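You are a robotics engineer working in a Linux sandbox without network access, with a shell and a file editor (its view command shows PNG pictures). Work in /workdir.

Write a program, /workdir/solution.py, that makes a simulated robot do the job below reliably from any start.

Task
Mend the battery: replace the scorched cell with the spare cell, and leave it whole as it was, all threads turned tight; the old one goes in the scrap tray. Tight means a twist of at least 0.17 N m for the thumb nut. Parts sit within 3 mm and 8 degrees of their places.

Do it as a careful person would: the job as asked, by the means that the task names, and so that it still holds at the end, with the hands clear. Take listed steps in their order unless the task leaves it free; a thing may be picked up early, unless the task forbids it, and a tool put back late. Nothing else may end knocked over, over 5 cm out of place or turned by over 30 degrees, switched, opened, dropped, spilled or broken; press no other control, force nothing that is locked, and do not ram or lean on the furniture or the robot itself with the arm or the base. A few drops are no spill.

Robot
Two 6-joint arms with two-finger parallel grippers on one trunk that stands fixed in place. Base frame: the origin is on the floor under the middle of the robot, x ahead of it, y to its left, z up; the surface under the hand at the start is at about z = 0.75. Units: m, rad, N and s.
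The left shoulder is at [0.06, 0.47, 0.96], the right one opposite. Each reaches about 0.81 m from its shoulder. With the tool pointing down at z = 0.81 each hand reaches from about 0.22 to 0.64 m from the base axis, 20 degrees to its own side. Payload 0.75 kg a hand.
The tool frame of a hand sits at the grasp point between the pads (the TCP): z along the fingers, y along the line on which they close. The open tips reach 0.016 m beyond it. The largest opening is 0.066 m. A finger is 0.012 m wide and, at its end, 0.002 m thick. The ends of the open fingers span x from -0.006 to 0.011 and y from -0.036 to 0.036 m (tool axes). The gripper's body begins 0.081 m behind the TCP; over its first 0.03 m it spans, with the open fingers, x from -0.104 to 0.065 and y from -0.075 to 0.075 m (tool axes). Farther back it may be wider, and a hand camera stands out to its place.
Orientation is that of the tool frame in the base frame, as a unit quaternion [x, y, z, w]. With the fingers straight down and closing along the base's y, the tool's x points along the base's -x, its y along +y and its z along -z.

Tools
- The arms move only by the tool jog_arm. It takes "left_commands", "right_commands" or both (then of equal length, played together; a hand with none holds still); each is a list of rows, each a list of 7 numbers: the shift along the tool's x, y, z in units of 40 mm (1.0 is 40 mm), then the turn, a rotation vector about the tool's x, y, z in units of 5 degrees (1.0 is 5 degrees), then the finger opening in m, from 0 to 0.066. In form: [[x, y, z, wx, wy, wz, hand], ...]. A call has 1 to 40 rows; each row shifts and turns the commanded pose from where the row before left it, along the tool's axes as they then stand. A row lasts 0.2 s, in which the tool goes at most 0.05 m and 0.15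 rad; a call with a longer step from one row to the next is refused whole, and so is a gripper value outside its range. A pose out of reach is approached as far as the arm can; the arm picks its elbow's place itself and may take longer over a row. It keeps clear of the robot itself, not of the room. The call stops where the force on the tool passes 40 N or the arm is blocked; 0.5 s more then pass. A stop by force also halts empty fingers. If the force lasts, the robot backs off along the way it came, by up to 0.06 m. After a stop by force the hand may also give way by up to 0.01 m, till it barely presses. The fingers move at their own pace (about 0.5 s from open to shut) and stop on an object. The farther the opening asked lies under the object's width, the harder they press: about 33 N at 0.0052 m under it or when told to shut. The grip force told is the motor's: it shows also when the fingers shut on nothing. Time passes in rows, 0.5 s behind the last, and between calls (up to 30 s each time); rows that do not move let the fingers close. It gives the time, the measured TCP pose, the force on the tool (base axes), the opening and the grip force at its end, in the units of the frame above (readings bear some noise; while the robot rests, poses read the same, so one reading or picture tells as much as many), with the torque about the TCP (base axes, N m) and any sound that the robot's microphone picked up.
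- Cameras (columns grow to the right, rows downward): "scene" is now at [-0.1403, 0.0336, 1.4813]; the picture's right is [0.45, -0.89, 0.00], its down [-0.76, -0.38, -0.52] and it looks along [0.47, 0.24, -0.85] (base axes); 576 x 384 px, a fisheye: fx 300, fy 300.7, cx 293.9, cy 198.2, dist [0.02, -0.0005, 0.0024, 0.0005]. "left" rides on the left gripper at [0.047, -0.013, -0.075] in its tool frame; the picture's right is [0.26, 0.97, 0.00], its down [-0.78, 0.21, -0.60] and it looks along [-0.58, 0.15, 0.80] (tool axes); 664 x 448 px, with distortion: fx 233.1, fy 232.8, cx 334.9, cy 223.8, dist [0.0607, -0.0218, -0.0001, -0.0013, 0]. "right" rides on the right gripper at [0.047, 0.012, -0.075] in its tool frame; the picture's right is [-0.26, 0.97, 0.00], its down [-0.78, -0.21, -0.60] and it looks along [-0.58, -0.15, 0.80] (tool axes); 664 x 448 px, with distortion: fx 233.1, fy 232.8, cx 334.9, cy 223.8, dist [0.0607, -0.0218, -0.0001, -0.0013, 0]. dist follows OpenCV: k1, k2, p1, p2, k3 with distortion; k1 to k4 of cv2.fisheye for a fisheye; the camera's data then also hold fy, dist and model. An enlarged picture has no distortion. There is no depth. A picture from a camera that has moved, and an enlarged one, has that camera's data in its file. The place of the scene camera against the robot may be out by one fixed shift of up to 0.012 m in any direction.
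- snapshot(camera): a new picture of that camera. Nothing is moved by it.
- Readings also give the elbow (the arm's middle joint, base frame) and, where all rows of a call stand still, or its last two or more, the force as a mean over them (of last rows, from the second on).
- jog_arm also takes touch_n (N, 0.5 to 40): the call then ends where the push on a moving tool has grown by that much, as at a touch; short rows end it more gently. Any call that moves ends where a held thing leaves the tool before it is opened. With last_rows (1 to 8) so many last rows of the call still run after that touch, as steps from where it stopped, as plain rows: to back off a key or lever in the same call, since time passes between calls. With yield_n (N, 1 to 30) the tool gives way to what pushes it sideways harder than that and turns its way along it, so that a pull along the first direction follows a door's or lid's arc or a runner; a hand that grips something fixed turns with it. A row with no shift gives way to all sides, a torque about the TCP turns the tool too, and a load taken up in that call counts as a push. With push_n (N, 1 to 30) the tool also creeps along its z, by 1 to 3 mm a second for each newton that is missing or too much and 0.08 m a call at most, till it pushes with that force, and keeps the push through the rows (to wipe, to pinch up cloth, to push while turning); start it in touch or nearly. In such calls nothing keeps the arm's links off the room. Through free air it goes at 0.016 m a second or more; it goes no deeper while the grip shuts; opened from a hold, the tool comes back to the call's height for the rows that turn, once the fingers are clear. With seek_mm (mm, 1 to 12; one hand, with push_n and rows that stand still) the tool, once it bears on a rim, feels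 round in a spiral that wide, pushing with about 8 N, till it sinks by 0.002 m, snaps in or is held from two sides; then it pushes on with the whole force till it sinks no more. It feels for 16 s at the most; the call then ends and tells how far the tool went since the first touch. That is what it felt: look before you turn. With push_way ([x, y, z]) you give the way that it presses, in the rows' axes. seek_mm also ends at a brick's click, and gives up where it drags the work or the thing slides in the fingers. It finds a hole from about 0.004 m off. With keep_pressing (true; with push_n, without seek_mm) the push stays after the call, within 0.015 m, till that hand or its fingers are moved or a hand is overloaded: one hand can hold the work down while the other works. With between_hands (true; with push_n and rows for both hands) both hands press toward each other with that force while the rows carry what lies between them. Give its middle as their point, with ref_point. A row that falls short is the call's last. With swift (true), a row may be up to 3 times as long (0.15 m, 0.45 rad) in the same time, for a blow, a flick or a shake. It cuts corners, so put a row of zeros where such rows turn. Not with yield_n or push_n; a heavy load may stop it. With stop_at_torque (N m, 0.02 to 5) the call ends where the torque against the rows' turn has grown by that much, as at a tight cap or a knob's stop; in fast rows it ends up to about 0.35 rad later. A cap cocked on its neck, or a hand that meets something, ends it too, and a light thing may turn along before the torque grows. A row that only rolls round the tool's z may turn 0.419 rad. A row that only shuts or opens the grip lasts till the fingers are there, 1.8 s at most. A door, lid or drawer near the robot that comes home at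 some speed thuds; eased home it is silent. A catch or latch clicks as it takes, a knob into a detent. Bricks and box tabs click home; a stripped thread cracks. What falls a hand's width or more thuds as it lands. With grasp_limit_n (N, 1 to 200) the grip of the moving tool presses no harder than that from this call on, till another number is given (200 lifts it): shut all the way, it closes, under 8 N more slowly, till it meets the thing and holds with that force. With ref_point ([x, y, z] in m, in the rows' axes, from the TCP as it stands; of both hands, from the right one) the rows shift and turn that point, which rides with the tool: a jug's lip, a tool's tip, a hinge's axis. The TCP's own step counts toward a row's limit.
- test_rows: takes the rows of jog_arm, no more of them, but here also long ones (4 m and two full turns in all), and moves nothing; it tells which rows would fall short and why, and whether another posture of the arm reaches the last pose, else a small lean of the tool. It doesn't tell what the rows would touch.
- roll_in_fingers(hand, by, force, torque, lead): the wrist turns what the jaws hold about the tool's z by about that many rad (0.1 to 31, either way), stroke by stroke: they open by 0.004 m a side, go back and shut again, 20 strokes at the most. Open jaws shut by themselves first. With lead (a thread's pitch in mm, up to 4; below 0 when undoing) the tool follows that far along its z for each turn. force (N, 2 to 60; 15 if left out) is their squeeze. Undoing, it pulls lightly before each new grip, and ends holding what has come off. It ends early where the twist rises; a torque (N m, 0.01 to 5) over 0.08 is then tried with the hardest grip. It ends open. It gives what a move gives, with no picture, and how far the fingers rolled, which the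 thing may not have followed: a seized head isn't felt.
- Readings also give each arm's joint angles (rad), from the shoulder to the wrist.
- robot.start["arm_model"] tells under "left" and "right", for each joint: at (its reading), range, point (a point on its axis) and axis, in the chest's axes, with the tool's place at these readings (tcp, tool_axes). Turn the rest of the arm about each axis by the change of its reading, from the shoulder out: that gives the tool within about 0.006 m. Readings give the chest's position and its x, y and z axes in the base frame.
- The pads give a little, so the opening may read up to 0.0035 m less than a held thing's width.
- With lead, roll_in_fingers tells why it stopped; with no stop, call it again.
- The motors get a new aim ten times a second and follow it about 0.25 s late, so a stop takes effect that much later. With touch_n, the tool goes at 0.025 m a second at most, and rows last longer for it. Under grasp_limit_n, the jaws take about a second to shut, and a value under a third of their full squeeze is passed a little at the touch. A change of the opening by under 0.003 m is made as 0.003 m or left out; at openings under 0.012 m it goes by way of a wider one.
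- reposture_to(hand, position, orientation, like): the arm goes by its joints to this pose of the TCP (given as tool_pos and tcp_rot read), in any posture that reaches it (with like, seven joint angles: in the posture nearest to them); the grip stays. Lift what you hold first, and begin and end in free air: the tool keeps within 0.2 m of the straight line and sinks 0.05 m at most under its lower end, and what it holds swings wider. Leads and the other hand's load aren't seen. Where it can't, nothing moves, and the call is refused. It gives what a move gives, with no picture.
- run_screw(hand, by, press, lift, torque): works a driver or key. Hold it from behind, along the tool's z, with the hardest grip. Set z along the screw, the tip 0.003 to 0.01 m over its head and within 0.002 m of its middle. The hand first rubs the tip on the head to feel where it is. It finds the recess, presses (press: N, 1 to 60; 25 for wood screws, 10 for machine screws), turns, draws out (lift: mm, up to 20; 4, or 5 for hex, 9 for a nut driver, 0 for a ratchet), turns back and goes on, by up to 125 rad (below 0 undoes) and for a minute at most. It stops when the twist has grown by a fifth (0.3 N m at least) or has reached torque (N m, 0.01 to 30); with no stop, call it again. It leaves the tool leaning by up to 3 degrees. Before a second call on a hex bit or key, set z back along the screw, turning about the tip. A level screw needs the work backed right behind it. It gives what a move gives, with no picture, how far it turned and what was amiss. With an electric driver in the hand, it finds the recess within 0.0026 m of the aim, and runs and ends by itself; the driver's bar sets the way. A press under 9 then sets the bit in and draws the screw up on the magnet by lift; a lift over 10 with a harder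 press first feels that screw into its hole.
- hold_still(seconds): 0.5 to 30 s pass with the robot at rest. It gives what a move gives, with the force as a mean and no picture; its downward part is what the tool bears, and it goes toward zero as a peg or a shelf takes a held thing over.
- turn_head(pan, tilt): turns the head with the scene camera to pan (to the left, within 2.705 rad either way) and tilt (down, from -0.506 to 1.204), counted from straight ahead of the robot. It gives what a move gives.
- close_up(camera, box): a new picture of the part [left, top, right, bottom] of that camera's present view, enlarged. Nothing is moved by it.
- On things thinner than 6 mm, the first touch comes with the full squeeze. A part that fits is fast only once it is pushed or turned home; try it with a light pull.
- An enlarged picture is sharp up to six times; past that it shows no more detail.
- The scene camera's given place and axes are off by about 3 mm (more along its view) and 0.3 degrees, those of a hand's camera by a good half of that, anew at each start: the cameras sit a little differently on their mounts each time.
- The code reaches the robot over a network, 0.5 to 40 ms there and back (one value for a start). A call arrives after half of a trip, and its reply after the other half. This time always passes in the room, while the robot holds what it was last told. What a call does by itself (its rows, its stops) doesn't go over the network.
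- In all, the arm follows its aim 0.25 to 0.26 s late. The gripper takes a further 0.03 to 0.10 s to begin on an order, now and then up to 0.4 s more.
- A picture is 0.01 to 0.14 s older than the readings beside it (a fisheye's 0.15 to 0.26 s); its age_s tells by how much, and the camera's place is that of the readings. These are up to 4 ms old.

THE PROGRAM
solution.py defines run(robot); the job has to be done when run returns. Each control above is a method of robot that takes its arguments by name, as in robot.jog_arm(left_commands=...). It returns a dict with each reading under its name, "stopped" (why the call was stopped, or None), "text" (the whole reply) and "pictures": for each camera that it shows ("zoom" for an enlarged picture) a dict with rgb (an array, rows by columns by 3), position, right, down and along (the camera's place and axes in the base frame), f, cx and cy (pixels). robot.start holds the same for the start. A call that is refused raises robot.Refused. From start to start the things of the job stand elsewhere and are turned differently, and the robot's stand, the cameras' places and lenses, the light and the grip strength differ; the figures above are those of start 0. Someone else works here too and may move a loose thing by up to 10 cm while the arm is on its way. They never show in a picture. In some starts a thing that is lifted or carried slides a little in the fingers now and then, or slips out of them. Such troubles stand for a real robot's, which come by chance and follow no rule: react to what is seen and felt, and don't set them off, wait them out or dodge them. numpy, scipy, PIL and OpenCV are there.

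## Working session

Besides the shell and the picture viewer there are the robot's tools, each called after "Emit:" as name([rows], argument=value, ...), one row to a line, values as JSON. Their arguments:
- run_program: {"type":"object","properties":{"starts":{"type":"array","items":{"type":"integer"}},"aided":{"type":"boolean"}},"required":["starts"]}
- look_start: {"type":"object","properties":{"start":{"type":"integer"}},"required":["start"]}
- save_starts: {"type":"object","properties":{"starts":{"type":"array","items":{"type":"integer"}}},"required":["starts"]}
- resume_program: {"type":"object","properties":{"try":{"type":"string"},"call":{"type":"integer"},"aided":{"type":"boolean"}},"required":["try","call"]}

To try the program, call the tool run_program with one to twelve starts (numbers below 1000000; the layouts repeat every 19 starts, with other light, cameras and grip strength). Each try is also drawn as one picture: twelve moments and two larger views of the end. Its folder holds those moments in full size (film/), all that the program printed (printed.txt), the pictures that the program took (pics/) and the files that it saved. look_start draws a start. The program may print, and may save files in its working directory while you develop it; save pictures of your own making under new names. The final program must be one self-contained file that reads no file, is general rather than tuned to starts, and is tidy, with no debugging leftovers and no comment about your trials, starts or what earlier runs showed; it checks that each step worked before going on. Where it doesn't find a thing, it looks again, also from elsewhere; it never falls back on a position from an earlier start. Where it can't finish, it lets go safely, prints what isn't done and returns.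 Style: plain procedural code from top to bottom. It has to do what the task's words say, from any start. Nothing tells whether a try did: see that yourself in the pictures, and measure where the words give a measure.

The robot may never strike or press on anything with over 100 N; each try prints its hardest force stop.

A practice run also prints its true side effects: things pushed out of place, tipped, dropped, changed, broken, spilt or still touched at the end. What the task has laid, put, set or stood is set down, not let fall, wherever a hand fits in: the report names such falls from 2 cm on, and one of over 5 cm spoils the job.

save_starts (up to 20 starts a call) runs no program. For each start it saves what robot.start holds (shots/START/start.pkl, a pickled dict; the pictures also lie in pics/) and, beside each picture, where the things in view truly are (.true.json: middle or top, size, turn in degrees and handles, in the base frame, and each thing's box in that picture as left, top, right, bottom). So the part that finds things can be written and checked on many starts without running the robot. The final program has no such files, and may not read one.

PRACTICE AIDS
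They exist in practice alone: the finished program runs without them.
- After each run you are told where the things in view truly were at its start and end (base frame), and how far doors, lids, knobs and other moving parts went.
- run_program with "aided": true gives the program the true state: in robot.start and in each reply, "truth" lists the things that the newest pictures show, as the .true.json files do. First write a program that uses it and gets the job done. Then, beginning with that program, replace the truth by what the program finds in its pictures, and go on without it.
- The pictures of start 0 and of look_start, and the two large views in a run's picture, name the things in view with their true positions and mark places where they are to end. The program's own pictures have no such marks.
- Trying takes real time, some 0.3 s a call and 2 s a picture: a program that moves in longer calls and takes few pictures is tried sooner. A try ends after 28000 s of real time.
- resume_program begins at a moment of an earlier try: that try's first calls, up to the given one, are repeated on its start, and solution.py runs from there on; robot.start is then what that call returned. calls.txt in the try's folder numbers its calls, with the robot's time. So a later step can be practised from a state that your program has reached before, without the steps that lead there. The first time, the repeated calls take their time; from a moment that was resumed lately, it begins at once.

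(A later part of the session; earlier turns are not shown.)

```bash
cd /workdir && cat src/d_arm.py src/e_room.py src/f_see.py
```

```text
# ---------------------------------------------------------------- the arms

SIDES = ("right", "left")
OTHER = {"right": "left", "left": "right"}
SHOULDER = {"left": A([0.06, 0.47, 0.96]), "right": A([0.06, -0.47, 0.96])}
UPPER_ARM, FOREARM, HAND = 0.30594, 0.3, 0.1997
LOWEST = A([-120, -40, 34, -125, 16, -169]) * DEG
HIGHEST = A([120, 76, 150, 125, 119, 169]) * DEG
OPEN = 0.066
YAWS = np.arange(-180, 180, 15) * DEG


def tool(point, yaw, tilt=0.0, pad=(0, 0, 0)):
    """The hand over a point, with pad (mm, its own axes) on it. It leans towards yaw, its camera's far side."""
    R = about_z(yaw) @ about_y(np.pi + tilt)
    return pose(point - R @ pad * MM, R)


def forward(side, q):
    """The hand's pose at these joint angles."""
    upper = about_z(q[0]) @ about_y(q[1])
    fore = upper @ about_y(q[2])
    R = fore @ about_z(q[3]) @ about_y(q[4]) @ about_z(q[5])
    return pose(SHOULDER[side] + UPPER_ARM * upper[:, 2] + FOREARM * fore[:, 2] + HAND * R[:, 2], R)


def joints(side, T):
    """The joint angles for this pose of the hand, with the elbow up."""
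    w = T[:3, 3] - HAND * T[:3, 2] - SHOULDER[side]
    elbow = np.arccos(np.clip((w @ w - UPPER_ARM ** 2 - FOREARM ** 2) / (2 * UPPER_ARM * FOREARM), -1, 1))
    lean = np.arctan2(np.hypot(*w[:2]), w[2]) - np.arctan2(np.sin(elbow), UPPER_ARM / FOREARM + np.cos(elbow))
    M = (about_z(heading(w)) @ about_y(lean + elbow)).T @ T[:3, :3]
    return A([heading(w), lean, elbow, heading(M[:, 2]), np.arccos(min(M[2, 2], 1)), np.arctan2(M[2, 1], -M[2, 0])])


def true_pose(side, q):
    """Where the hand truly is at these joint readings."""
    return nudge(forward(side, q + ARMS[side]["offsets"]), ARMS[side]["error"])


def joints_for(side, T):
    """The joint readings at which the hand truly is at T."""
    return joints(side, nudge(T, -ARMS[side]["error"])) - ARMS[side]["offsets"]


def in_reach(side, T):
    q = joints_for(side, T)
    return np.all((LOWEST < q) & (q < HIGHEST))


def reading(side):
    return pose(NOW[side + "_tool_pos"], Rotation.from_quat(NOW[side + "_tcp_rot"]).as_matrix())


def note(reply):
    NOW.update(reply)
    for side in SIDES:
        place(side, true_pose(side, joints(side, reading(side))))


def calibrate(side):
    """Takes the hand's pose in the model as true, and finds the joint offsets that best explain all such poses."""
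    arm, q = ARMS[side], joints(side, reading(side))
    slope = A([between(reading(side), forward(side, q + 1e-6 * e)) / 1e-6 for e in np.eye(6)]).T
    equations = np.c_[slope, np.eye(6, 3), between(reading(side), at(side))]
    arm["seen"][tuple(np.round(q / (20 * DEG)))] = equations / np.repeat([1 * MM, 0.3 * DEG], 3)[:, None]
    every = np.concatenate([*arm["seen"].values(), np.eye(9, 10) / np.repeat([2 * DEG, 8 * MM], [6, 3])[:, None]])
    arm["offsets"] = np.linalg.lstsq(every[:, :9], every[:, 9], rcond=None)[0][:6]
    arm["error"] = between(forward(side, q + arm["offsets"]), at(side))


def lag(side, q, way):
    """How far each joint stays from its command while it turns in the given way: sag and friction."""
    out = UPPER_ARM * np.sin(q[1]) + FOREARM * np.sin(q[1] + q[2])
    friction = A([0.13, 0.35 + 1.75 * out, 0.3, 0.1, 0.17, 0.1])
    return ARMS[side]["bias"] + (A([0, 3 * out - 0.85, 0, 0, 0, 0]) - way * friction) * DEG


def play(side, rows, **options):
    """Plays rows and one at rest. Tells whether they ran to their end, rather than into a stop at a torque."""
    rows = [[*map(float, row), float(ARMS[side]["gap"])] for row in rows + [np.zeros(6)]]
    for first in range(0, len(rows), 40):
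        note(NOW["robot"].jog_arm(**{side + "_commands": rows[first:first + 40]}, **options))
        if NOW["stopped"]:
            ARMS[side]["aim"] = reading(side)
            if "torque grew" not in NOW["stopped"]:
                raise Mishap(f"the {side} arm was {NOW['stopped']}")
            return False
    return True


def rows_to(side, q, way):
    """The rows that bring the joints to q when they turn in the given way."""
    T0, T = ARMS[side]["aim"], forward(side, q - lag(side, q, way))
    ARMS[side]["aim"] = T
    shift, spin = T[:3, 3] - T0[:3, 3], turn_of(T0[:3, :3].T @ T[:3, :3])
    count = int(max(np.linalg.norm(shift) / 0.048, np.linalg.norm(spin) / 0.147)) + 1
    return [np.r_[shift @ T0[:3, :3] @ turn(spin * k / count) / 0.04, spin / (5 * DEG)] / count for k in range(count)]


def line(side, q0, q1, pace):
    """Joint angles along the straight line from q0 to q1, the wrist rolling within its range."""
    T0, T1 = forward(side, q0), forward(side, q1)
    shift, spin = T1[:3, 3] - T0[:3, 3], np.cross(T0[:3, 2], T1[:3, 2])
    spin = unit(spin) * np.arctan2(np.linalg.norm(spin), T0[:3, 2] @ T1[:3, 2])
    count = int(max(np.linalg.norm(shift) / pace, np.hypot(np.linalg.norm(spin), q1[5] - q0[5]) / 0.125)) + 1
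    return [np.r_[joints(side, pose(T0[:3, 3] + s * shift, turn(s * spin) @ T0[:3, :3]))[:5],
                  q0[5] + s * (q1[5] - q0[5])] for s in np.arange(1, count + 1) / count]


def move(side, *goals, pace=0.025, touching=False, **options):
    """Takes the hand through the goals, making up for the joints' lag, which it learns in free air."""
    steps = [joints(side, reading(side))]
    for goal in goals:
        steps += line(side, steps[-1], joints_for(side, goal), pace)
    rows, way = [], np.zeros(6)
    for before, q in zip(steps, steps[1:]):
        way = np.clip(way + (q - before) / (0.1 * DEG), -1, 1)
        rows += rows_to(side, q, way)
    done = play(side, rows, **options)
    if done and np.linalg.norm(between(reading(side), forward(side, steps[-1]))[:3]) > 0.022:
        q = joints(side, reading(side))
        ARMS[side]["aim"] = forward(side, q - lag(side, q, 0))
        raise Mishap(f"the {side} arm fell short")
    if done and not touching:
        ARMS[side]["bias"] += np.clip(0.4 * (joints(side, reading(side)) - steps[-1]), -0.5 * DEG, 0.5 * DEG)
    return done


def rest(side, down=0.0):
    """Takes the strain off the joints, so that they stay where they are or only lean down by so much."""
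    play(side, rows_to(side, joints_for(side, above(at(side), -down)), 0))


def settle(side, T, across=0.7 * MM):
    """Moves to T till the hand is that near to it, and leaves the joints at rest there."""
    for _ in range(4):
        for _ in range(6):
            miss = between(at(side), T)
            if np.hypot(*miss[:2]) < across and abs(miss[2]) < 1.5 * MM and np.linalg.norm(miss[3:]) < 0.8 * DEG:
                break
            move(side, T, pace=0.01)
        before = reading(side)
        rest(side)
        if np.linalg.norm(between(before, reading(side))[:3]) < 2 * MM:
            return
        ARMS[side]["bias"] += 0.6 * (joints(side, reading(side)) - joints(side, before))


def roll(side, angle, step=0.41, **options):
    """Rolls the hand, which points down, about itself: anticlockwise from above."""
    count = int(abs(angle) / step) + 1
    ARMS[side]["aim"] = ARMS[side]["aim"] @ pose(R=about_z(-angle))
    return play(side, [A([0, 0, 0, 0, 0, -angle / count / (5 * DEG)])] * count, **options)


def grip(side, gap):
    ARMS[side]["gap"] = gap
    play(side, [])


# ---------------------------------------------------------------- keeping clear

# Cross sections (z, x from, x to, y from, y to) in mm: a finger from its inner face, and the parts of the body.
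FINGER = [(16, -3, 10, 0, 3), (-8, -10, 15, 0, 13), (-25, -16, 25, 0, 22), (-45, -20, 31, 0, 27), (-81, -20, 25, 0, 27)]
BODY = [[(-81, -35, 35, -75, 75), (-112, -35, 35, -75, 75)], [(-81, -104, 65, -28, 28), (-140, -104, 40, -28, 28)],
        [(-63, 35, 60, -25, 25), (-81, 35, 60, -25, 25)], [(-112, -40, 40, -40, 40), (-230, -40, 40, -40, 40)]]
MARGINS = A([[-80, -25, 0], [12, 9, 4]]) * MM  # the room that the hand needs, by the place along it


def skin(sections, spacing):
    """Points on the surface through these cross sections."""
    points = []
    for first, last in zip(A(sections, float), A(sections[1:], float)):
        for z, x0, x1, y0, y1 in np.linspace(first, last, int(abs(last[0] - first[0]) / spacing) + 2):
            xs, ys = (np.linspace(a, b, int((b - a) / spacing) + 2) for a, b in ((x0, x1), (y0, y1)))
            points += [(x, y, z) for x in xs for y in ys if z == sections[0][0] or x in (x0, x1) or y in (y0, y1)]
    return A(points) * MM


FINGER_SKIN = skin(FINGER, 9)
BODY_SKIN = np.concatenate([skin(part, 18) for part in BODY])


def fingers(gap):
    one = FINGER_SKIN + [0, gap / 2, 0]
    return np.r_[one, one * [1, -1, 1]]


def outline(name):
    """Points on a thing and on what rides on it, in its own frame."""
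    points = [np.zeros((0, 3))]
    for other in riders(name):
        for piece in WORLD[other].get("shape", []):
            rim = piece["points"][::2, :2]
            heights = np.linspace(*piece["z"], int(piece["half"][2] / (5 * MM)) + 2)
            points += [carry(inv(at(name)) @ at(other), np.c_[rim, np.full(len(rim), z)]) for z in heights]
    return np.concatenate(points)


def distance(X, skip=()):
    """How near each point comes to the things that stand about or to the space under them."""
    nearest = np.full(len(X), 1.0)
    low, high = X.min(0), X.max(0)
    for name, thing in WORLD.items():
        if name in skip or family(name)[-1] in SIDES:
            continue
        for piece in thing.get("shape", []) + thing.get("solid", []):
            middle = carry(thing["T"], piece["middle"])
            if piece["half"].min() < 0.1 * MM or \
                    np.linalg.norm(middle - np.clip(middle, low, high)) > np.linalg.norm(piece["half"]) + 0.04:
                continue
            out = np.abs((X - middle) @ thing["T"][:3, :3]) - piece["half"]
            if abs(thing["T"][2, 2]) > 0.99:
                out[X[:, 2] < middle[2], 2] = 0
            flat = np.linalg.norm(np.maximum(out[:, :2] + piece["r"], 0), axis=1) - piece["r"]
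            nearest = np.minimum(nearest, np.hypot(np.maximum(flat, 0), np.maximum(out[:, 2], 0)))
    return nearest


def room(X, skip=()):
    """How near the points come to the things or to the table."""
    return min(distance(X, skip).min(), X[:, 2].min() - TABLE_TOP)


def crowding(side, T, gap, skip=()):
    """How hemmed in the hand is at T, the things to skip aside; infinite if it has no room or does not reach.

    After setbacks less room will do."""
    if not in_reach(side, T) or joints_for(side, above(T, 0.04))[2] < 22 * DEG:
        return np.inf
    points = np.r_[BODY_SKIN, fingers(gap)]
    X = carry(above(T, 0.003), points)
    needed = np.interp(points[:, 2], *MARGINS) * (1 - 0.12 * NOW["setbacks"])
    spare = np.minimum(distance(X, skip), X[:, 2] - TABLE_TOP) - needed
    return 0.005 / (spare[points[:, 2] < -0.01].min() + 0.002) if spare.min() > 0 else np.inf


def strain(side, T):
    """How awkward a pose is for an arm: a leaning hand, a stretched elbow, a straight or twisted wrist."""
    q = joints_for(side, T)
    if not np.all((LOWEST < q) & (q < HIGHEST)):
        return np.inf
    return (np.arccos(min(-T[2, 2], 1)) / (30 * DEG) + max(0, 55 - q[2] / DEG) / 15 + max(0, 30 - q[4] / DEG) / 15
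            + (q[3] ** 2 + q[5] ** 2) / 6)


def travel(side, goal):
    """Takes the hand up, over and down to the goal, no higher than it and its load need."""
    X = np.r_[BODY_SKIN, fingers(NOW[side + "_finger_gap"]), fingers(ARMS[side]["gap"]), outline(side)]
    for height in np.arange(0, 0.32, 0.02):
        level = min(at(side)[2, 3], goal[2, 3]) + height
        tops = [pose([*T[:2, 3], max(level, T[2, 3])], T[:3, :3]) for T in (at(side), goal)]
        tops = [drawn_in(side, T) for T in tops]
        steps = line(side, joints_for(side, tops[0]), joints_for(side, tops[1]), 0.015)
        if all(room(carry(true_pose(side, q), X)) > 0.018 for q in steps):
            move(side, tops[0], tops[0], tops[1], tops[1], goal)
            return
    raise Mishap(f"the {side} hand has no free way")


def drawn_in(side, T):
    """T, brought towards the shoulder if the arm would be stretched out there."""
    while joints_for(side, T)[2] < 22 * DEG:
        T = pose(T[:3, 3] + 0.005 * unit((SHOULDER[side] - T[:3, 3]) * [1, 1, 0]), T[:3, :3])
    return T


def parked(side, swing=35 * DEG):
    yaw = swing if side == "right" else -swing
    return tool(SHOULDER[side] + about_z(yaw) @ [0.24, 0, 0.13], yaw)


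def park(side):
    if np.linalg.norm(at(side)[:3, 3] - parked(side)[:3, 3]) > 0.03:
        travel(side, parked(side))


# ---------------------------------------------------------------- looking

# Corners of a finger's rubber face (mm, from its inner side), and the edges between them that show clearly.
FINGER_CORNERS = A([[8.63, 0.6, 16.91], [-1.3, 0.22, 15.95], [-17.34, 4.46, -30], [13.6, 11.61, -8]])
FINGER_EDGES = [(0, 1, 0.15, 0.85, 8), (1, 2, 0.05, 0.95, 20), (0, 3, 0.1, 0.95, 20)]

# How far a pose may be off: three spreads in mm and three in degrees.
ON_A_SURFACE = [5, 5, 0.01, 0.01, 0.01, 5]
LYING = [5, 5, 1.5, 2, 2, 5]
FALLEN = [5, 5, 5, 8, 8, 8]
IN_THE_PACK = [0.3, 0.3, 1, 0.3, 0.3, 0.3]
IN_HAND = [2, 0.5, 2, 1.5, 4, 1.5]
STILL_IN_HAND = [2, 0.5, 0.15, 1.5, 4, 1.5]
HAND_SPREAD = [6, 6, 6, 3, 3, 3]
SCENE_SPREAD = [0.01, 0.01, 8, 0.2, 0.2, 0.01]
# How many pixels from its expected place an edge is sought, round after round.
FAR, NEAR, CLOSE = (32, 24, 12, 6, 3, 3), (14, 7, 3, 3), (6, 3, 3)

PLAN_STEP = 0.002
PLAN = np.stack(np.meshgrid(np.arange(0.1, 0.8, PLAN_STEP), np.arange(-0.55, 0.65, PLAN_STEP), indexing="ij"), -1)


def tone(rgb):
    """A power that brings back washed-out colours, and gains that make the table look as it should."""
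    clipped = rgb.max(-1) >= 252
    power = np.float32(1 + 3 * max(0, clipped.mean() - 0.08))
    light = rgb[~clipped] + 1.0
    level = np.percentile(light.min(1), 80)
    light = light[light.min(1) >= level]
    tint = np.median(light / light.mean(1, keepdims=True), 0)
    return power, np.float32([1.03, 1, 0.97] / tint * max(1, 130 / level))


def beside_fingers(view, gap):
    """The part of a hand camera's picture that its fingers leave free."""
    free = np.ones(view["rgb"].shape[:2], np.uint8)
    for sign in (-1, 1):
        for pair in zip(FINGER, FINGER[1:]):
            X = (skin(pair, 9) + [0, gap / 2 - 0.5 * MM, 1.5 * MM]) * [1, sign, 1]
            C = carry(inv(view["mount"]), X)
            u = np.clip(pixels(view, C[C[:, 2] > 0.005]), -20000, 20000)
            cv2.fillConvexPoly(free, cv2.convexHull(u.astype(np.int32)), 0)
    return free


def mount_error(view, gap):
    """How well a hand camera shows the fingers' edges, and how far they put it from its given place."""
    X, along = [], []
    for sign in (1, -1):
        corners = (FINGER_CORNERS * MM + [0, gap / 2, 0]) * [1, sign, 1]
        for a, b, first, last, count in FINGER_EDGES:
            X += [corners[a] + s * (corners[b] - corners[a]) for s in np.linspace(first, last, count)]
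            along += [unit(corners[b] - corners[a])] * count
    X, along = A(X), A(along)
    inside = np.c_[np.full(len(X), 0.003), np.sign(X[:, 1]) * (gap / 2 + 0.004), np.full(len(X), -0.005)]
    across = unit(np.cross(X - view["mount"][:3, 3], along))
    across *= np.sign(np.sum(across * (X - inside), 1))[:, None]
    marks = dict(X=X, local=X, along=along, across=across, owner=np.full(len(X), "fingers"),
                 before=np.full(len(X), COLOURS.index("black")), after=np.zeros(len(X), int), grain=np.ones(len(X)),
                 glossy=np.zeros(len(X), bool))
    loose = dict(view, node="lens", mount=pose())
    W = np.diag(np.repeat([1.5 * MM, 0.15 * DEG], 3) ** -2.0)
    results = []
    for x, y in ((0, 0), (3, 0), (-3, 0), (0, 3), (0, -3)):
        WORLD.update(lens=dict(T=view["mount"] @ pose([x * MM, y * MM, 0])), fingers=dict(T=pose()))
        for span in (10, 6, 3, 3):
            lines = find_edges(loose, marks, span)
            for width in np.geomspace(span, 0.4, 6):
                miss, J = slopes(loose, lines, ["lens"])
                w = 4 * lines["found"] / (1 + (miss / width) ** 2) ** 2
                pull = J.T @ (w * miss) + W @ between(view["mount"], at("lens"))
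                place("lens", nudge(at("lens"), -np.linalg.solve(J.T @ (J * w[:, None]) + W, pull)))
        error = between(view["mount"], at("lens"))
        results.append((np.sum(lines["found"] / (1 + miss ** 2)) - 0.3 * error @ W @ error, *error))
    del WORLD["lens"], WORLD["fingers"]
    return max(results)


def as_view(camera, view, whole=False):
    """A picture made ready for fitting. A hand camera's first whole pictures also measure its mount."""
    axes = Rotation.from_matrix(A([view["right"], view["down"], view["along"]], float).T).as_matrix()
    power, gain = NOW.setdefault(camera + " tone", tone(view["rgb"]))
    view = dict(view, node=camera, rgb=255 * np.minimum(view["rgb"] * gain / 255, 1) ** power, close=False)
    if camera == "scene":
        WORLD.setdefault("scene", dict(T=pose(view["position"])))
        return dict(view, mount=pose(R=axes))
    arm, gap = ARMS[camera], NOW[camera + "_finger_gap"]
    if whole and arm["gap"] > 0 and len(arm["mount_errors"]) < 9:
        given = inv(reading(camera)) @ pose(view["position"], axes)
        arm["mount_errors"].append(mount_error(dict(view, mount=given), gap))
        better_half = sorted(arm["mount_errors"])[len(arm["mount_errors"]) // 2:]
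        arm["mount"] = nudge(given, np.median(better_half, 0)[1:])
    view["mount"] = arm["mount"]
    view["free"] = beside_fingers(view, gap)
    return view


def picture(camera):
    NOW[camera + " view"] = as_view(camera, NOW["robot"].snapshot(camera=camera)["pictures"][camera], whole=True)
    return NOW[camera + " view"]


def close_up(camera, X, half):
    """An enlarged picture round the point X, of at least so many metres each way."""
    view = NOW[camera + " view"]
    height, width = view["rgb"].shape[:2]
    sideways = camera_pose(view)[:3, :2].T * half
    size = np.abs(project(view, X + sideways) - project(view, X - sideways)).max() / 2
    size = np.clip(size, 32, height / 2 - 1) * A([1 if camera == "scene" else width / height, 1])
    middle = np.clip(project(view, X), size, [width, height] - size)
    box = [int(b) for b in (*(middle - size), *(middle + size))]
    return as_view(camera, NOW["robot"].close_up(camera=camera, box=box)["pictures"]["zoom"])


def things():
    return [name for name in WORLD if WORLD[name].get("shape")]


def shown(count, share=0.55):
    """Whether enough of a thing's edges were found where the model has them. After setbacks fewer will do."""
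    return count[0] >= max(12, (share - 0.03 * NOW["setbacks"]) * count[1])


def total(tally, name):
    """The edge points found and sought on a thing and on all that rides on it."""
    return np.sum([tally[rider] for rider in riders(name)], 0)


def spread(name):
    """How far a thing may be off its pose in the model, by how it rests."""
    on = WORLD[name]["on"]
    if on:
        return IN_HAND if on in SIDES else IN_THE_PACK
    return FALLEN if WORLD[name]["fallen"] else LYING if abs(at(name)[2, 2]) < 0.7 else ON_A_SURFACE


def in_view(name, points):
    """Whether so many edge points are enough to tell where a thing is."""
    return points > (40 if WORLD[name]["kind"] in SMALL else 18)


def look(side, free, zoom=(), spans=NEAR):
    """Corrects the poses of the hand, of the loose things in view and of the free ones by the hand's camera.

    zoom gives points to enlarge. Tells for each thing how many edge points were found, and how many sought."""
    views = [dict(picture(side), close=True)]
    roots = [family(name)[-1] for name in edge_points(views[0], things())["owner"]]
    loose = [name for name in things() if name not in ("mat", *free) and in_view(name, roots.count(name))]
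    small = [name for name in loose if WORLD[name]["kind"] in SMALL]
    before = {name: inv(carrier(name)) @ at(name) for name in (*small, *free)}
    # The hand comes first: while its pose is rough, the things beside would catch on the wrong edges.
    fit(views, [name for name in things() if name not in small], {side: HAND_SPREAD, **free}, spans[:-1])
    every = {side: HAND_SPREAD, **{name: spread(name) for name in loose}, **free}
    tally = fit(views, things(), every, CLOSE if spans == CLOSE else NEAR)
    if len(zoom):
        views += [dict(close_up(side, X, 0.025), close=True) for X in zoom]
        if np.linalg.norm(np.subtract(views[-1]["position"], views[0]["position"])) > 0.5 * MM:
            note(NOW["robot"].hold_still(seconds=0.5))
            return look(side, free, zoom, spans)
        tally = fit(views, things(), every, CLOSE)
    for name, T in before.items():
        if not shown(total(tally, name)):
            place(name, carrier(name) @ T)
    calibrate(side)
    return tally


def from_above(view, z):
    """The picture laid on the plan of the table at the height z, and the points of that plan."""
    X = np.dstack([PLAN, np.full(PLAN.shape[:2], z)])
    return cv2.remap(view["rgb"], np.float32(project(view, X)), None, cv2.INTER_LINEAR, borderValue=(-1, -1, -1)), X


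def unexplained(view, X, colour):
    """Whether the model has nothing of this colour where the picture shows the points."""
    eye = camera_pose(view)[:3, 3]
    return ~np.isin(cast(things(), eye, unit(X - eye))[1], (COLOURS.index(colour), -1))


def dark_spots(view, z):
    """The points at the height z that are far darker than nearly all round them, for no known reason."""
    rgb, X = from_above(view, z)
    level = cv2.blur(np.log(np.where(rgb < 0, 0, rgb).max(-1) + 10), (7, 7))
    ring = [np.roll(level, np.int32(12 * about_z(angle)[:2, 0]), (0, 1)) for angle in YAWS]
    contrast = np.percentile(ring, 20, axis=0) - level
    X = X[(contrast > 0.4) & (contrast == cv2.dilate(contrast, np.ones((11, 11))))]
    return [(point, 0) for point in X[unexplained(view, X, "black")]]


def patches(view, colour, z, areas):
    """Middles and directions of the patches of a colour that no known thing explains, the largest first."""
    rgb, X = from_above(view, z)
    maps = colour_maps(np.maximum(rgb, 0))
    mask = (maps[..., COLOURS.index(colour)] > 0.5) & (maps[..., COLOURS.index("black")] < 0.5)
    mask[mask] = unexplained(view, X[mask], colour)
    mask = cv2.morphologyEx(np.uint8(mask), cv2.MORPH_OPEN, np.ones((2, 2)), anchor=(0, 0))
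    count, labels = cv2.connectedComponents(cv2.dilate(mask, np.ones((max(3, int(areas[0] ** 0.5 / 8)),) * 2)))
    found = []
    for k in range(1, count):
        points = PLAN[(labels == k) & (mask > 0)]
        area = len(points) * PLAN_STEP ** 2 / MM ** 2
        if areas[0] < area < areas[1]:
            middle, size, angle = cv2.minAreaRect(np.float32(points))
            found.append((area, A([*middle, z]), angle * DEG + (size[0] < size[1]) * np.pi / 2))
    return [item[1:] for item in sorted(found, key=lambda item: -item[0])]


def best_guess(view, name, poses, spans=FAR, free=None):
    """Tries the guessed poses of a thing on a picture and keeps the best.

    Tells how many of its edge points were found, or 0 if the picture does not show it."""
    def attempt(T, view, spans):
        place(name, T)
        found, sought = total(fit([view], riders(name), {name: free or spread(name)}, spans), name)
        return found / (sought + 20), (found, sought), at(name)

    _, count, T = max((attempt(T, view, spans) for T in poses), key=lambda result: result[0])
    there = shown(count)
    if WORLD[name]["kind"] in SMALL and not view["close"] and shown(count, 0.25):
        # Glare may wash out its colours, and other things share them, so its outline decides.
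        _, count, T = attempt(T, dict(view, close=True), CLOSE)
        there = shown(count, 0.85)
    place(name, T if there else NOWHERE)
    return count[0] if there else 0
```

```bash
cd /workdir && cat src/g_survey.py src/h_plan.py
```

```text
# ---------------------------------------------------------------- finding the things

# The colour by which each kind of thing is sought, the height at which it shows, and its area there (mm2).
SIGNS = {"mat": ("teal", MAT_TOP, (15000, 80000)), "holder": ("blue", 0.81, (2500, 30000)),
         "tray": ("red", 0.77, (5000, 20000)), "lid": ("blue", 0.765, (3000, 14000)),
         "nut": ("black", 0.765, None), "cell": (None, 0.762, (150, 2500))}


def ground(p, skip=()):
    """The point under or over p on which a thing would come to rest."""
    names = [name for name in things() if name not in skip and family(name)[-1] not in SIDES]
    return A([p[0], p[1], max(TABLE_TOP, 2 - cast(names, A([p[0], p[1], 2]), A([-UP]))[0][0])])


def supports(view, X, height):
    """The points on which a thing may rest if the picture shows it at X, so high over them."""
    eye = camera_pose(view)[:3, 3]

    def under(level):
        return eye + (X - eye) * (level + height - eye[2]) / (X - eye)[2] - height * UP

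    tops = [(ground(under(level))[2], level) for level in np.arange(TABLE_TOP, 0.86, 0.003)]
    return [under(top) for top in sorted({round(top, 3) for top, level in tops if abs(top - level) < 0.008})]


def resting(p, direction=0.0, height=0.0, lean=0.0):
    return pose(p + height * MM * UP, about_z(direction) @ about_y(lean))


def standing(p, lean=0.0):
    return resting(p, 0, CELL_LENGTH / 2, lean)


def lying(p, direction):
    return resting(p, direction, CELL_RADIUS, np.pi / 2)


def guesses(name, view, middle, direction):
    """The poses in which a thing might make a patch with this middle and direction."""
    kind = WORLD[name]["kind"]
    both = (direction, direction + np.pi)
    if kind == "cell":
        return ([standing(p, lean) for p in supports(view, middle, 0.028) for lean in (0, np.pi)]
                + [lying(p, way) for p in supports(view, middle, 0.009) for way in both])
    if kind == "nut":
        return [resting(p + 0.008 * about_z(way)[:, 0]) for p in supports(view, middle, 0.009) for way in YAWS[::6]]
    if kind == "mat":
        return [pose(middle, about_z(way + np.pi / 2)) for way in both]
    if kind == "tray":
        return [resting(ground(middle), direction)]
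    # The pack and its lid face about the way that they faced before, at first the robot.
    before = heading(WORLD[name].get("last", pose())[:3, 0])
    facing = max(A(both) + np.pi / 2, key=lambda way: np.cos(way - before))
    return [resting(p, facing) for p in (supports(view, middle, 0.01) if kind == "lid" else [ground(middle)])]


def detail(view, name, X):
    """The picture, enlarged round X if the thing that is sought there is small."""
    return close_up(view["node"], X, 0.07) if WORLD[name]["kind"] in SMALL else view


def inside_another(name):
    middle = at(name)[:3, 3] + 0.006 * UP
    return WORLD[name]["kind"] in SMALL and distance(A([middle]), [name, "room for the lid"])[0] < 0.003


def search(view, name):
    """Tries the patches in a picture that might be the thing. Tells whether one is."""
    colour, height, areas = SIGNS[WORLD[name]["kind"]]
    colour = colour or WORLD[name]["shape"][0]["colour"]
    found = patches(view, colour, height, areas) if areas else []
    if colour in ("black", "brown"):
        found += dark_spots(view, height)
    if "last" in WORLD[name]:
        found.sort(key=lambda patch: np.linalg.norm(patch[0][:2] - WORLD[name]["last"][:2, 3]))
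    for middle, direction in found[:8]:
        poses = guesses(name, view, middle, direction)
        if poses and best_guess(detail(view, name, middle), name, poses) > 30 and not inside_another(name):
            return True
        place(name, NOWHERE)
    return False


def overview():
    """The scene camera's enlarged picture of the work place, with the hands out of its way."""
    for side in SIDES:
        park(side)
    picture("scene")
    return close_up("scene", carry(at("mat"), [0, 0.11, 0]), 0.37)


def look_over(side, x, y):
    """Looks down from high over a point of the mat, if that hand gets there."""
    point = carry(at("mat"), [x, y, 0.2])
    T = min((tool(point, yaw, tilt) for yaw in YAWS for tilt in (0, -30 * DEG)), key=lambda T: strain(side, T))
    if crowding(side, T, OPEN) == np.inf:
        return False
    park(OTHER[side])
    travel(side, T)
    return shown(look(side, {}, spans=FAR)["mat"])


def outlooks():
    """Pictures of the work place, each from another side."""
    yield overview()
    for side in SIDES:
        for x, y in ((-0.05, 0), (0.1, 0), (-0.05, 0.25), (0.1, 0.25)):
            if not load(side) and look_over(side, x, y):
                yield NOW[side + " view"]


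def lose(name):
    """Takes a thing out of the model till it is found again."""
    if at(name)[2, 3] < 2:
        WORLD[name]["last"] = at(name)
    WORLD[name]["on"] = None
    place(name, NOWHERE)


def in_its_seat(view, name):
    """Whether a thing that has a seat in the pack is there."""
    if WORLD[name]["seat"] is None:
        return False
    view = detail(view, name, (at("holder") @ WORLD[name]["seat"])[:3, 3])
    fit([view], riders("holder"), {"holder": ON_A_SURFACE}, NEAR)
    WORLD[name]["on"] = "holder"
    T = at("holder") @ WORLD[name]["seat"]
    if not best_guess(view, name, [T, above(T, 0.005)], NEAR):
        lose(name)
    return bool(WORLD[name]["on"])


def find(name, first_view):
    """Searches for a thing in a picture, and if it is not there, from other sides."""
    lose(name)
    if not any(in_its_seat(view, name) or search(view, name) for view in chain([first_view], outlooks())):
        raise Mishap(f"the {name} was not found")


def map_free_space(view):
    """Notes for each point of the plan how far the bare mat or the bare table reaches round it."""
    rgb, X = from_above(view, MAT_TOP)
    out = (np.abs(carry(inv(at("mat")), X))[..., :2] - MAT[0]["half"][:2]).max(-1)
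    mat = (colour_maps(np.maximum(rgb, 0))[..., COLOURS.index("teal")] > 0.5) & (out < 0)
    shade = rgb / np.median(rgb[(out > 0.01) & (out < 0.04)], 0)
    table = (np.ptp(shade, axis=-1) < 0.12) & (np.abs(shade.mean(-1) - 1) < 0.25) & (out > 0) & (out < 0.2)
    NOW["free"] = PLAN_STEP * sum(cv2.distanceTransform(np.uint8(bare), cv2.DIST_L2, 5) for bare in (mat, table))


def stays(view, name):
    """Whether the scene camera shows a thing about where the model has it. If not quite, the model follows."""
    was = at(name)
    if was[2, 3] > 2:
        return False
    WORLD[name]["last"] = was
    there = best_guess(detail(view, name, was[:3, 3]), name, [was], NEAR)
    if there and np.abs(carry(at(name), outline(name)) - carry(was, outline(name))).max() < 0.005:
        place(name, was)
    return there


def survey():
    """Checks that the loose things are where they were, and searches for those that are not."""
    view = overview()
    lost = [name for name in things() if not WORLD[name]["on"] and not stays(view, name)]
    for name in lost:
        WORLD[name]["fallen"] = WORLD[name]["kind"] in WIDTH and "last" in WORLD[name]
        find(name, view)
        if name == "holder":
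            NOW["home"] = at("holder")
    map_free_space(view)


def add(name, kind, shape, on=None, seat=None):
    WORLD[name] = dict(kind=kind, shape=shape, on=on, seat=seat, T=at(on) @ seat if on else NOWHERE,
                       fallen=False, failed=[])


def in_pack(y, z, lean=0.0):
    return pose(A([0, y, z]) * MM, about_y(lean))


def in_slot(k):
    """A cell in a slot, from the red post on; plus and minus point up by turns, as the labels say."""
    return in_pack(SLOTS[k], SLOT_FLOOR + CELL_LENGTH / 2, np.pi * (k % 2))


def begin(robot):
    """Takes both hands up and aside, out of the scene camera's way."""
    NOW.update(robot.start, robot=robot, setbacks=0)
    WORLD["platform"] = dict(T=pose(), solid=PLATFORM)
    for side in SIDES:
        WORLD[side] = dict(T=reading(side))
        ARMS[side] = dict(aim=reading(side), gap=OPEN, mount_errors=[], seen={},
                          offsets=np.zeros(6), error=np.zeros(6), bias=np.zeros(6))
    for side in SIDES:
        high = pose([*at(side)[:2, 3], parked(side)[2, 3]], at(side)[:3, :3])
        move(side, drawn_in(side, high), parked(side))


def find_the_mat():
    """Turns the head till the scene camera shows the mat, from which all else is measured."""
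    add("mat", "mat", MAT)
    for pan in (0.0, 0.5, -0.5):
        note(NOW["robot"].turn_head(pan=pan, tilt=0.95))
        WORLD.pop("scene", None)
        if search(picture("scene"), "mat"):
            break
    else:
        raise Mishap("the mat was not found")
    fit([overview()], ["mat"], {"mat": ON_A_SURFACE, "scene": SCENE_SPREAD})
    WORLD["surroundings"] = dict(T=at("mat"), solid=SURROUNDINGS)


def add_the_things():
    """Puts the closed pack, the tray and the spare cell into the model, with their places still unknown."""
    add("holder", "holder", HOLDER)
    for k, name in enumerate(CELLS):
        add(name, "cell", cell_shape(), "holder", in_slot(k))
    add("board", "lid", BOARD, "holder", in_pack(0, POST_TOP))
    add("cover", "cover", COVER, "board", in_pack(0, 2))
    for name, y in NUTS.items():
        add(name, "nut", NUT, "holder", in_pack(y, COVER_TOP))
    add("tray", "tray", TRAY)
    add("spare cell", "cell", cell_shape())


def measure_the_hands():
    """Has each hand look at the mat from high up, to learn how far its readings are off."""
    for side, y in (("left", 0.12), ("right", -0.03)):
        if not any(look_over(side, x, y) for x in (-0.05, -0.1, 0.0)):
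            raise Mishap(f"the {side} hand's camera does not find the mat")


# ---------------------------------------------------------------- planning how to move a thing

# Width of each kind of thing where it is held, and the opening with which the fingers go round it.
WIDTH = {"nut": 0.0245, "lid": 0.0254, "cell": 0.018}
OPENING = {"nut": 0.04, "lid": 0.042, "cell": 0.033}
PAD = (2.5, 0, 12)
LINE_OF_SIGHT = (-0.455, 0.89)  # x and z from a hand's camera to its pads; a cell held that way hides its own foot
NUT_TILTS = np.array([0, -15, -20, -25, -30, -35]) * DEG


def nut_hand(T, yaw, tilt):
    return tool(carry(T, [0, 0, 9.5 * MM]), yaw, tilt, PAD if tilt else (0, 0, 11))


def turning_room(name, T, sides=SIDES, tilts=NUT_TILTS):
    """The side, the lean of its hand and the range of yaws with which a nut at T is best turned."""
    options = []
    for side in sides:
        yaws = heading(T[:3, 3] - SHOULDER[side]) + np.arange(-162, 163, 6) * DEG
        for tilt in tilts:
            free = [crowding(side, nut_hand(T, yaw, tilt), OPENING["nut"], [name]) < np.inf for yaw in yaws]
            steps = np.diff(np.r_[0, free, 0])
            for first, end in zip(np.flatnonzero(steps > 0), np.flatnonzero(steps < 0)):
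                options.append((yaws[end - 1] - yaws[first] + 2 * tilt, side, tilt, yaws[first], yaws[end - 1]))
    if not options or max(options)[0] < -20 * DEG:
        raise Mishap(f"no hand has room to turn the {name}")
    return max(options)[1:]


def hands(name, T, in_the_pack):
    """The poses of a hand that holds a thing at T, each with a label for how the thing then sits in it."""
    kind, axis = WORLD[name]["kind"], T[:3, 2]
    if kind == "nut":
        return [(tilt, nut_hand(T, yaw, tilt)) for tilt in NUT_TILTS for yaw in YAWS]
    if kind == "lid":
        return [((yaw, tilt), T @ tool(A([0, 0, 17.5 * MM]), yaw * DEG, tilt * DEG, PAD))
                for yaw in (0, 180) for tilt in (-30, -20, -10, 0, 10, 20)]
    found = []
    for tilt in (np.arange(-30, 31, 10) if in_the_pack else np.arange(-80, 51, 10)) * DEG:
        for yaw in YAWS if abs(axis[2]) > 0.7 else heading(axis) + A([0, np.pi]):
            x, _, z = axis @ tool(T[:3, 3], yaw, tilt)[:3, :3]
            point = T[:3, 3] - np.clip(8 * z, -1, 1) * 0.016 * axis
            if abs(A([x, z]) @ LINE_OF_SIGHT) < np.cos(15 * DEG):
                found.append((round(np.arctan2(x, z) / (10 * DEG)) % 36, tool(point, yaw, tilt, PAD)))
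    return found


def ways(name, T, in_the_pack, wanted=None):
    """For each side and hold of a thing at T, the easiest pose of the hand that has room, and its cost."""
    if in_the_pack and WORLD[name]["kind"] == "nut":
        side, tilt, _, high = turning_room(name, T)
        return {(side, tilt): (0, nut_hand(T, high, tilt))} if wanted is None or (side, tilt) in wanted else {}
    options = [(strain(side, H), (side, hold), H) for hold, H in hands(name, T, in_the_pack) for side in SIDES
               if wanted is None or (side, hold) in wanted]
    found = {}
    for cost, way, H in sorted(options, key=lambda option: option[0]):
        best = found.get(way, [np.inf])[0]
        if cost + 0.4 < best:
            cost += crowding(way[0], H, OPENING[WORLD[name]["kind"]], riders(name))
            if cost < best:
                found[way] = (cost, H)
    return found


def spots(name, posed, count):
    """Free places for a thing that rests as posed(point) says: the roomiest in each 3 cm square, and their costs."""
    X, size, block = outline(name), 60, 15
    R = posed(np.zeros(3))[:3, :3]
    foot = WORLD[name]["shape"][0]["points"] @ R.T
    kernel = np.zeros((2 * size + 1,) * 2, np.uint8)
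    cv2.fillConvexPoly(kernel, cv2.convexHull(np.int32(np.round(foot[:, 1::-1] / PLAN_STEP) + size)), 1)
    clear = cv2.erode(NOW["free"], kernel)
    found = []
    for i in range(0, clear.shape[0], block):
        for j in range(0, clear.shape[1], block):
            part = clear[i:i + block, j:j + block]
            if part.max() > 0.006:
                p = ground(PLAN[i:i + block, j:j + block].reshape(-1, 2)[part.argmax()], set(things()) - {"mat"})
                T = posed(p)
                gap = min(part.max(), room(carry(above(T, 0.03), X), riders(name)),
                          distance(carry(T, X), riders(name) + ["mat"]).min())
                far = np.linalg.norm(T[:2, 3] - at(name)[:2, 3])
                if gap > 0.005:
                    found.append(("mat", T, 0.015 / gap + 4 * far + (p[2] < MAT_TOP - MM)))
    return sorted(found, key=lambda spot: spot[2])[:count]


def aside(name, laid_too=False):
    """Places to put a thing down for a while. A cell stands there, on either end, or may also be laid."""
    if WORLD[name]["kind"] != "cell":
        return spots(name, lambda p: resting(p, heading(at("holder")[:3, 0])), 80)
    found = spots(name, standing, 60) + spots(name, lambda p: standing(p, np.pi), 60)
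    for direction in YAWS[::3] if laid_too else []:
        found += spots(name, lambda p: lying(p, direction), 20)
    return found


def cheapest(name, stops, wanted=None):
    """For each way to hold a thing, the easiest of the stops: the cost, the hand's pose there and the stop."""
    best = {}
    for base, T, extra in stops:
        for way, (cost, H) in ways(name, T, base == "holder", wanted).items():
            if cost + extra < best.get(way, [np.inf])[0]:
                best[way] = (cost + extra, H, base, T)
    return best


def plan(name, goals):
    """The next leg on the easiest route to one of the goals (each what it rests on, a pose and a cost).

    Gives the side and hold, the hand's pose on the thing, what that is to rest on, its pose seen from there,
    and whether that is a goal."""
    on = WORLD[name]["on"]
    here = {WORLD[name]["way"]: (0, at(on))} if on in SIDES else ways(name, at(name), on == "holder")
    stops = goals
    for relays in range(3):
        legs = cheapest(name, stops, here)
        if legs:
            break
        onward = cheapest(name, stops)
        stops = [(base, T, extra + min(costs)) for base, T, extra in aside(name, relays > 0)
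                 if (costs := [cost + onward[way][0] for way, (cost, _) in ways(name, T, False, onward).items()])]
    else:
        raise Mishap(f"no hand has a way to move the {name}")
    way = min(legs, key=lambda way: here[way][0] + legs[way][0] + WORLD[name]["failed"].count(way))
    _, H, base, T = legs[way]
    hold = inv(at(name)) @ here[way][1]
    if WORLD[name]["kind"] != "lid":
        T = T @ pose(R=about_z(heading((inv(T) @ H @ inv(hold))[:3, 0])))
    return way, hold, base, inv(at(base)) @ T, not relays
```

```bash
cd /workdir && cat src/i_handle.py src/j_nuts.py
```

```text
# ---------------------------------------------------------------- taking and setting down

# For each kind of thing and its seat in the pack: how deep it goes in, how closely it is aimed,
# and how far beside and above the seat it may seem to be once it is down.
FITS = {"nut": A([1.1, 0.8, 1.6, 1.5]) * MM, "lid": A([STUD_TOP - POST_TOP, 1, 6, 3]) * MM,
        "cell": A([SLOT_TOP - SLOT_FLOOR, 0.6, 6, 6]) * MM}


def check(side, name, spans=NEAR, zoom=(), free=None):
    """Measures a thing and the hand anew by the hand's camera, and makes sure that the thing is there."""
    tally = look(side, {name: free or spread(name)}, zoom, spans)
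    if not shown(total(tally, name)):
        if WORLD[name]["on"] == "holder" and NOW["setbacks"] > 1:
            lose(name)
        raise Mishap(f"the {name} is not where it was thought to be")
    return tally


def check_all(side, name, spans):
    """Checks a thing, and that none of the loose things in view has been moved."""
    tally = check(side, name, spans)
    for other in things():
        found, sought = total(tally, other)
        if not WORLD[other]["on"] and in_view(other, sought) and found < 0.3 * sought and NOW["setbacks"] < 3:
            raise Mishap(f"the {other} has been moved")


def feet(name):
    """The points of a thing that have to meet their places."""
    if WORLD[name]["kind"] == "lid":
        return carry(at(name), A([[0, y, 8] for y in POSTS]) * MM)
    lower = -round(at(name)[2, 2]) * 26 if WORLD[name]["kind"] == "cell" else 0
    return carry(at(name), [[0, 0, lower * MM]])


def reach(side, name, hold):
    """Brings the open fingers round a thing; hold is the hand's pose on it."""
    gap, over = OPENING[WORLD[name]["kind"]], above(at(name) @ hold, 0.04)
    park(OTHER[side])
    ARMS[side]["gap"] = OPEN if crowding(side, over, OPEN, riders(name)) < np.inf else gap
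    travel(side, over)
    check_all(side, name, FAR)
    ARMS[side]["gap"] = gap
    for _ in range(3):
        move(side, above(at(name) @ hold, 0.035))
        check(side, name)
        if np.linalg.norm(between(at(side), at(name) @ hold)[:2]) < 0.003:
            break
    if room(carry(above(at(name) @ hold, 0.003), np.r_[BODY_SKIN, fingers(gap)]), riders(name)) < 0.5 * MM:
        raise Mishap(f"the {side} hand has no room round the {name}")
    move(side, above(at(name) @ hold, 0.03), at(name) @ hold, pace=0.008)
    check(side, name, CLOSE, [at(name)[:3, 3]])
    settle(side, at(name) @ hold)


def holding(side, name):
    """Whether the shut fingers stand as far apart as the thing is wide."""
    return ARMS[side]["gap"] == 0 and -0.004 < NOW[side + "_finger_gap"] - WIDTH[WORLD[name]["kind"]] < 0.002


def grasp(side, name):
    grip(side, 0)
    if not holding(side, name):
        raise Mishap(f"the {side} hand did not get hold of the {name}")


def check_held(side, name, spans=NEAR, zoom=()):
    if not holding(side, name):
        raise Mishap(f"the {name} slipped out")
    check(side, name, spans, zoom, STILL_IN_HAND if spans == CLOSE else IN_HAND)


def lift(way, name):
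    """Lifts a grasped thing and measures how it sits in the fingers; way is the side and the hold."""
    WORLD[name].update(on=way[0], way=way, fallen=False)
    middle = (inv(at(way[0])) @ at(name))[1, 3]
    place(name, nudge(at(name), np.r_[-middle * at(way[0])[:3, 1], 0, 0, 0]))
    move(way[0], above(at(way[0]), 0.04), pace=0.008, touching=True)
    check_held(way[0], name, zoom=feet(name))


def set_down(side, name, base, seat):
    """Lowers a held thing till it rests; seat is its pose there, seen from the base."""
    def hand(height):
        return above(at(base) @ seat, height) @ inv(at(name)) @ at(side)

    def beside():
        return np.linalg.norm((carry(at(base) @ seat @ inv(at(name)), feet(name)) - feet(name))[:, :2], axis=1).max()

    def height():
        return (at(name) - at(base) @ seat)[2, 3]

    kind = WORLD[name]["kind"]
    depth, aim, slack, low = FITS[kind] if base == "holder" else (0, 3 * MM, 8 * MM, 9 * MM)
    # A stud draws a nut to its middle only if that comes down on it gently.
    levels = [0] if depth and kind == "nut" else np.arange(depth - 0.005, 0.003, -0.01)
    travel(side, hand(depth + 0.02))
    check_all(side, name, NEAR)
    check_held(side, name, zoom=feet(name))
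    for _ in range(12):
        for _ in range(3):
            for _ in range(5):
                move(side, hand(depth + 0.004), pace=0.01)
                if beside() < aim and height() > depth + 0.0015:
                    break
            check_held(side, name, CLOSE, feet(name))
            if beside() < 1.3 * aim:
                break
        for level in [*levels, -0.002]:
            move(side, hand(level), pace=0.004, touching=True)
            if height() > level + 0.004:
                break
        rest(side, 0.002)
        check_held(side, name, CLOSE, feet(name))
        if depth and kind == "cell" and abs(height() - depth) < 0.005:
            # It stands on the slot's rim, which tells its distance better than a picture does.
            ray = feet(name)[0] - camera_pose(NOW[side + " view"])[:3, 3]
            place(name, nudge(at(name), np.r_[ray * (depth - height()) / ray[2], 0, 0, 0]))
        if height() < low and beside() < slack or depth and kind == "nut" and not comes_off(side, name):
            return
        move(side, above(at(side), depth + 0.007 - height()), pace=0.008, touching=True)
    raise Mishap(f"the {name} does not go down into its place")


def release(side, name):
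    """Lets go of a thing and makes sure that it stays."""
    seat = inv(at("holder")) @ at(name)
    grip(side, OPENING[WORLD[name]["kind"]])
    move(side, above(at(side), 0.04), pace=0.01)
    if WORLD[name]["on"]:
        look(side, {"holder": ON_A_SURFACE}, spans=FAR)
    check(side, name, FAR if spread(name) == LYING else NEAR, [at(name)[:3, 3]])
    if WORLD[name]["on"]:
        risen = (at(name) - at("holder") @ seat)[2, 3]
        place(name, at("holder") @ seat)
        if risen > 2.5 * MM:
            raise Mishap(f"the {name} is not down in its place")


def bring(name, goals):
    """Takes a thing to one of its goals, from hand to hand by way of the mat where it must.

    It rests there in the end, and the hand that still holds it is given."""
    for _ in range(5):
        way, hold, base, seat, last = plan(name, goals())
        side = way[0]
        WORLD[name]["failed"].append(way)
        if WORLD[name]["on"] != side:
            reach(side, name, hold)
            grasp(side, name)
            lift(way, name)
        set_down(side, name, base, seat)
        WORLD[name]["failed"].pop()
        WORLD[name]["on"] = base if base == "holder" else None
        place(name, at(base) @ seat)
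        if last:
            return side
        release(side, name)
    raise Mishap(f"the {name} did not get to its place")


# ---------------------------------------------------------------- turning the nuts

THREAD, PITCH = 5.1 * MM, 1 * MM
TIGHT = 0.3  # N m as the wrist reads it: the 0.17 asked for, the wrist's own friction, and a margin
NOTCH, FIRM_NOTCHES = 5 * DEG, 7  # that reading is rough, so the hand goes on till its fingers slip round the nut
ON_THE_STUD = [3, 3, 3, 2, 2, 0.01]
DANGLING = [3, 3, 3, 1, 1, 1]


def sweep(side, name, tilt, first, last, step=0.41, **options):
    """Takes the hand round the nut from one yaw to another. Tells whether it got there."""
    if not tilt:
        return roll(side, last - first, step, **options)
    yaws = np.linspace(first, last, int(abs(last - first) / (0.3 * step)) + 2)[1:]
    holds = ARMS[side]["gap"] == 0
    # Going round in a cone tends to walk the pack away, so the hand leans back to where the nut belongs.
    back = (NOW["home"] @ inv(at("holder")) @ at(name) - at(name))[:2, 3]
    down = 1.5 * MM * (last < first)  # a loose nut must stay on its stud to take the thread
    T = nudge(at(name), holds * np.r_[np.clip(0.15 * back, -1.5 * MM, 1.5 * MM), -down, 0, 0, 0])
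    return move(side, *[nut_hand(T, yaw, tilt) for yaw in yaws], touching=holds, **options)


def on_its_stud(name, height):
    return at("holder") @ in_pack(NUTS[name], COVER_TOP + height / MM)


def off_its_seat(name):
    """How far a nut is beside its stud's axis, and how high over the cover."""
    x, y, z = carry(inv(on_its_stud(name, 0)), at(name)[:3, 3])
    return np.hypot(x, y), z


def take_anew(side, name, tilt, first, last):
    """Lets go of the nut, goes back round it and grips it again."""
    grip(side, OPENING["nut"])
    sweep(side, name, tilt, first, last)
    check(side, name, CLOSE, [at(name)[:3, 3]])
    place(name, on_its_stud(name, off_its_seat(name)[1]))
    T = nut_hand(at(name), last, tilt)
    if tilt or np.any(np.abs(between(at(side), T)) > np.repeat([1.5 * MM, 3 * DEG], 3)):
        settle(side, T, 1 * MM)
    grasp(side, name)


def comes_off(side, name):
    """Draws lightly at the held nut. Tells whether it leaves the stud, rather than take the pack along."""
    start, pack = at(side), at("holder")
    WORLD[name]["on"] = side
    move(side, above(start, 0.008), pace=0.004, touching=True)
    best_guess(dict(picture(side), close=True), "holder", [pack, at(side) @ inv(start) @ pack], NEAR, DANGLING)
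    off = off_its_seat(name)[1] > THREAD + 2.5 * MM
    place("holder", pack)
    if not off:
        move(side, start, touching=True)
        WORLD[name]["on"] = "holder"
    return off


def unscrew(name):
    """Turns a nut off its thread and lifts it."""
    side, tilt, low, high = turning_room(name, at(name))
    rise = (high - low) / (2 * np.pi) * PITCH
    reach(side, name, inv(at(name)) @ nut_hand(at(name), low, tilt))
    grasp(side, name)
    for risen in np.arange(off_its_seat(name)[1] + rise, 2 * THREAD, rise):
        sweep(side, name, tilt, low, high)
        place(name, on_its_stud(name, min(off_its_seat(name)[1] + rise, THREAD)))
        if tilt or risen > THREAD - PITCH:
            check(side, name, NEAR, [at(name)[:3, 3]], ON_THE_STUD)
            if (risen > THREAD + 0.4 * PITCH or off_its_seat(name)[0] > 1.5 * MM) and comes_off(side, name):
                return lift((side, tilt), name)
            place(name, on_its_stud(name, min(off_its_seat(name)[1], THREAD)))
        take_anew(side, name, tilt, high, low)
    raise Mishap(f"the {name} does not come off")


def twist(side, tilt):
    """The torque with which the hand tightens."""
    return -(NOW[side + "_wrist_torque"] @ reading(side)[:3, 2]) / np.cos(tilt)


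def yaw_of(side, near):
    """The hand's yaw, within half a turn of near."""
    return near + heading(about_z(-near) @ np.cross(at(side)[:3, 1], UP))


def tighten(side, name, tilt):
    """Turns a nut that the hand holds on its stud down and tight."""
    low, high = turning_room(name, at(name), [side], [tilt])[2:]
    yaw, firm = yaw_of(side, (low + high) / 2), 0
    if np.linalg.norm(between(at(side), nut_hand(at(name), yaw, tilt))[3:]) > 6 * DEG and comes_off(side, name):
        lift((side, tilt), name)
        raise Mishap(f"the {name} has swung in the fingers")
    for _ in range(int(2 * THREAD / PITCH * 2 * np.pi / (high - low))):
        height, fall = off_its_seat(name)[1], (yaw - low) / (2 * np.pi) * PITCH
        step = 0.41 if height - fall > 1.2 * PITCH else 0.14
        free = sweep(side, name, tilt, yaw, low, step, stop_at_torque=0.13)
        yaw = low if free else yaw_of(side, (low + high) / 2)
        place(name, on_its_stud(name, max(height - fall, 0)))
        while not free and yaw > low and firm < FIRM_NOTCHES:
            sweep(side, name, tilt, yaw, yaw - NOTCH)
            yaw -= NOTCH
            if firm or twist(side, tilt) > TIGHT:
                firm += 1
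        if firm == FIRM_NOTCHES:
            break
        if height > THREAD - 0.5 * PITCH:
            check(side, name, NEAR, [at(name)[:3, 3]], ON_THE_STUD)
            beside, height = off_its_seat(name)
            if max(beside, height - THREAD) > 1.3 * MM and comes_off(side, name):
                lift((side, tilt), name)
                raise Mishap(f"the {name} did not take the thread")
            place(name, on_its_stud(name, min(height, THREAD)))
        take_anew(side, name, tilt, yaw, high)
        yaw = high
    place(name, on_its_stud(name, 0))
    release(side, name)
    if firm < FIRM_NOTCHES:
        raise Mishap(f"the {name} did not get tight")
```

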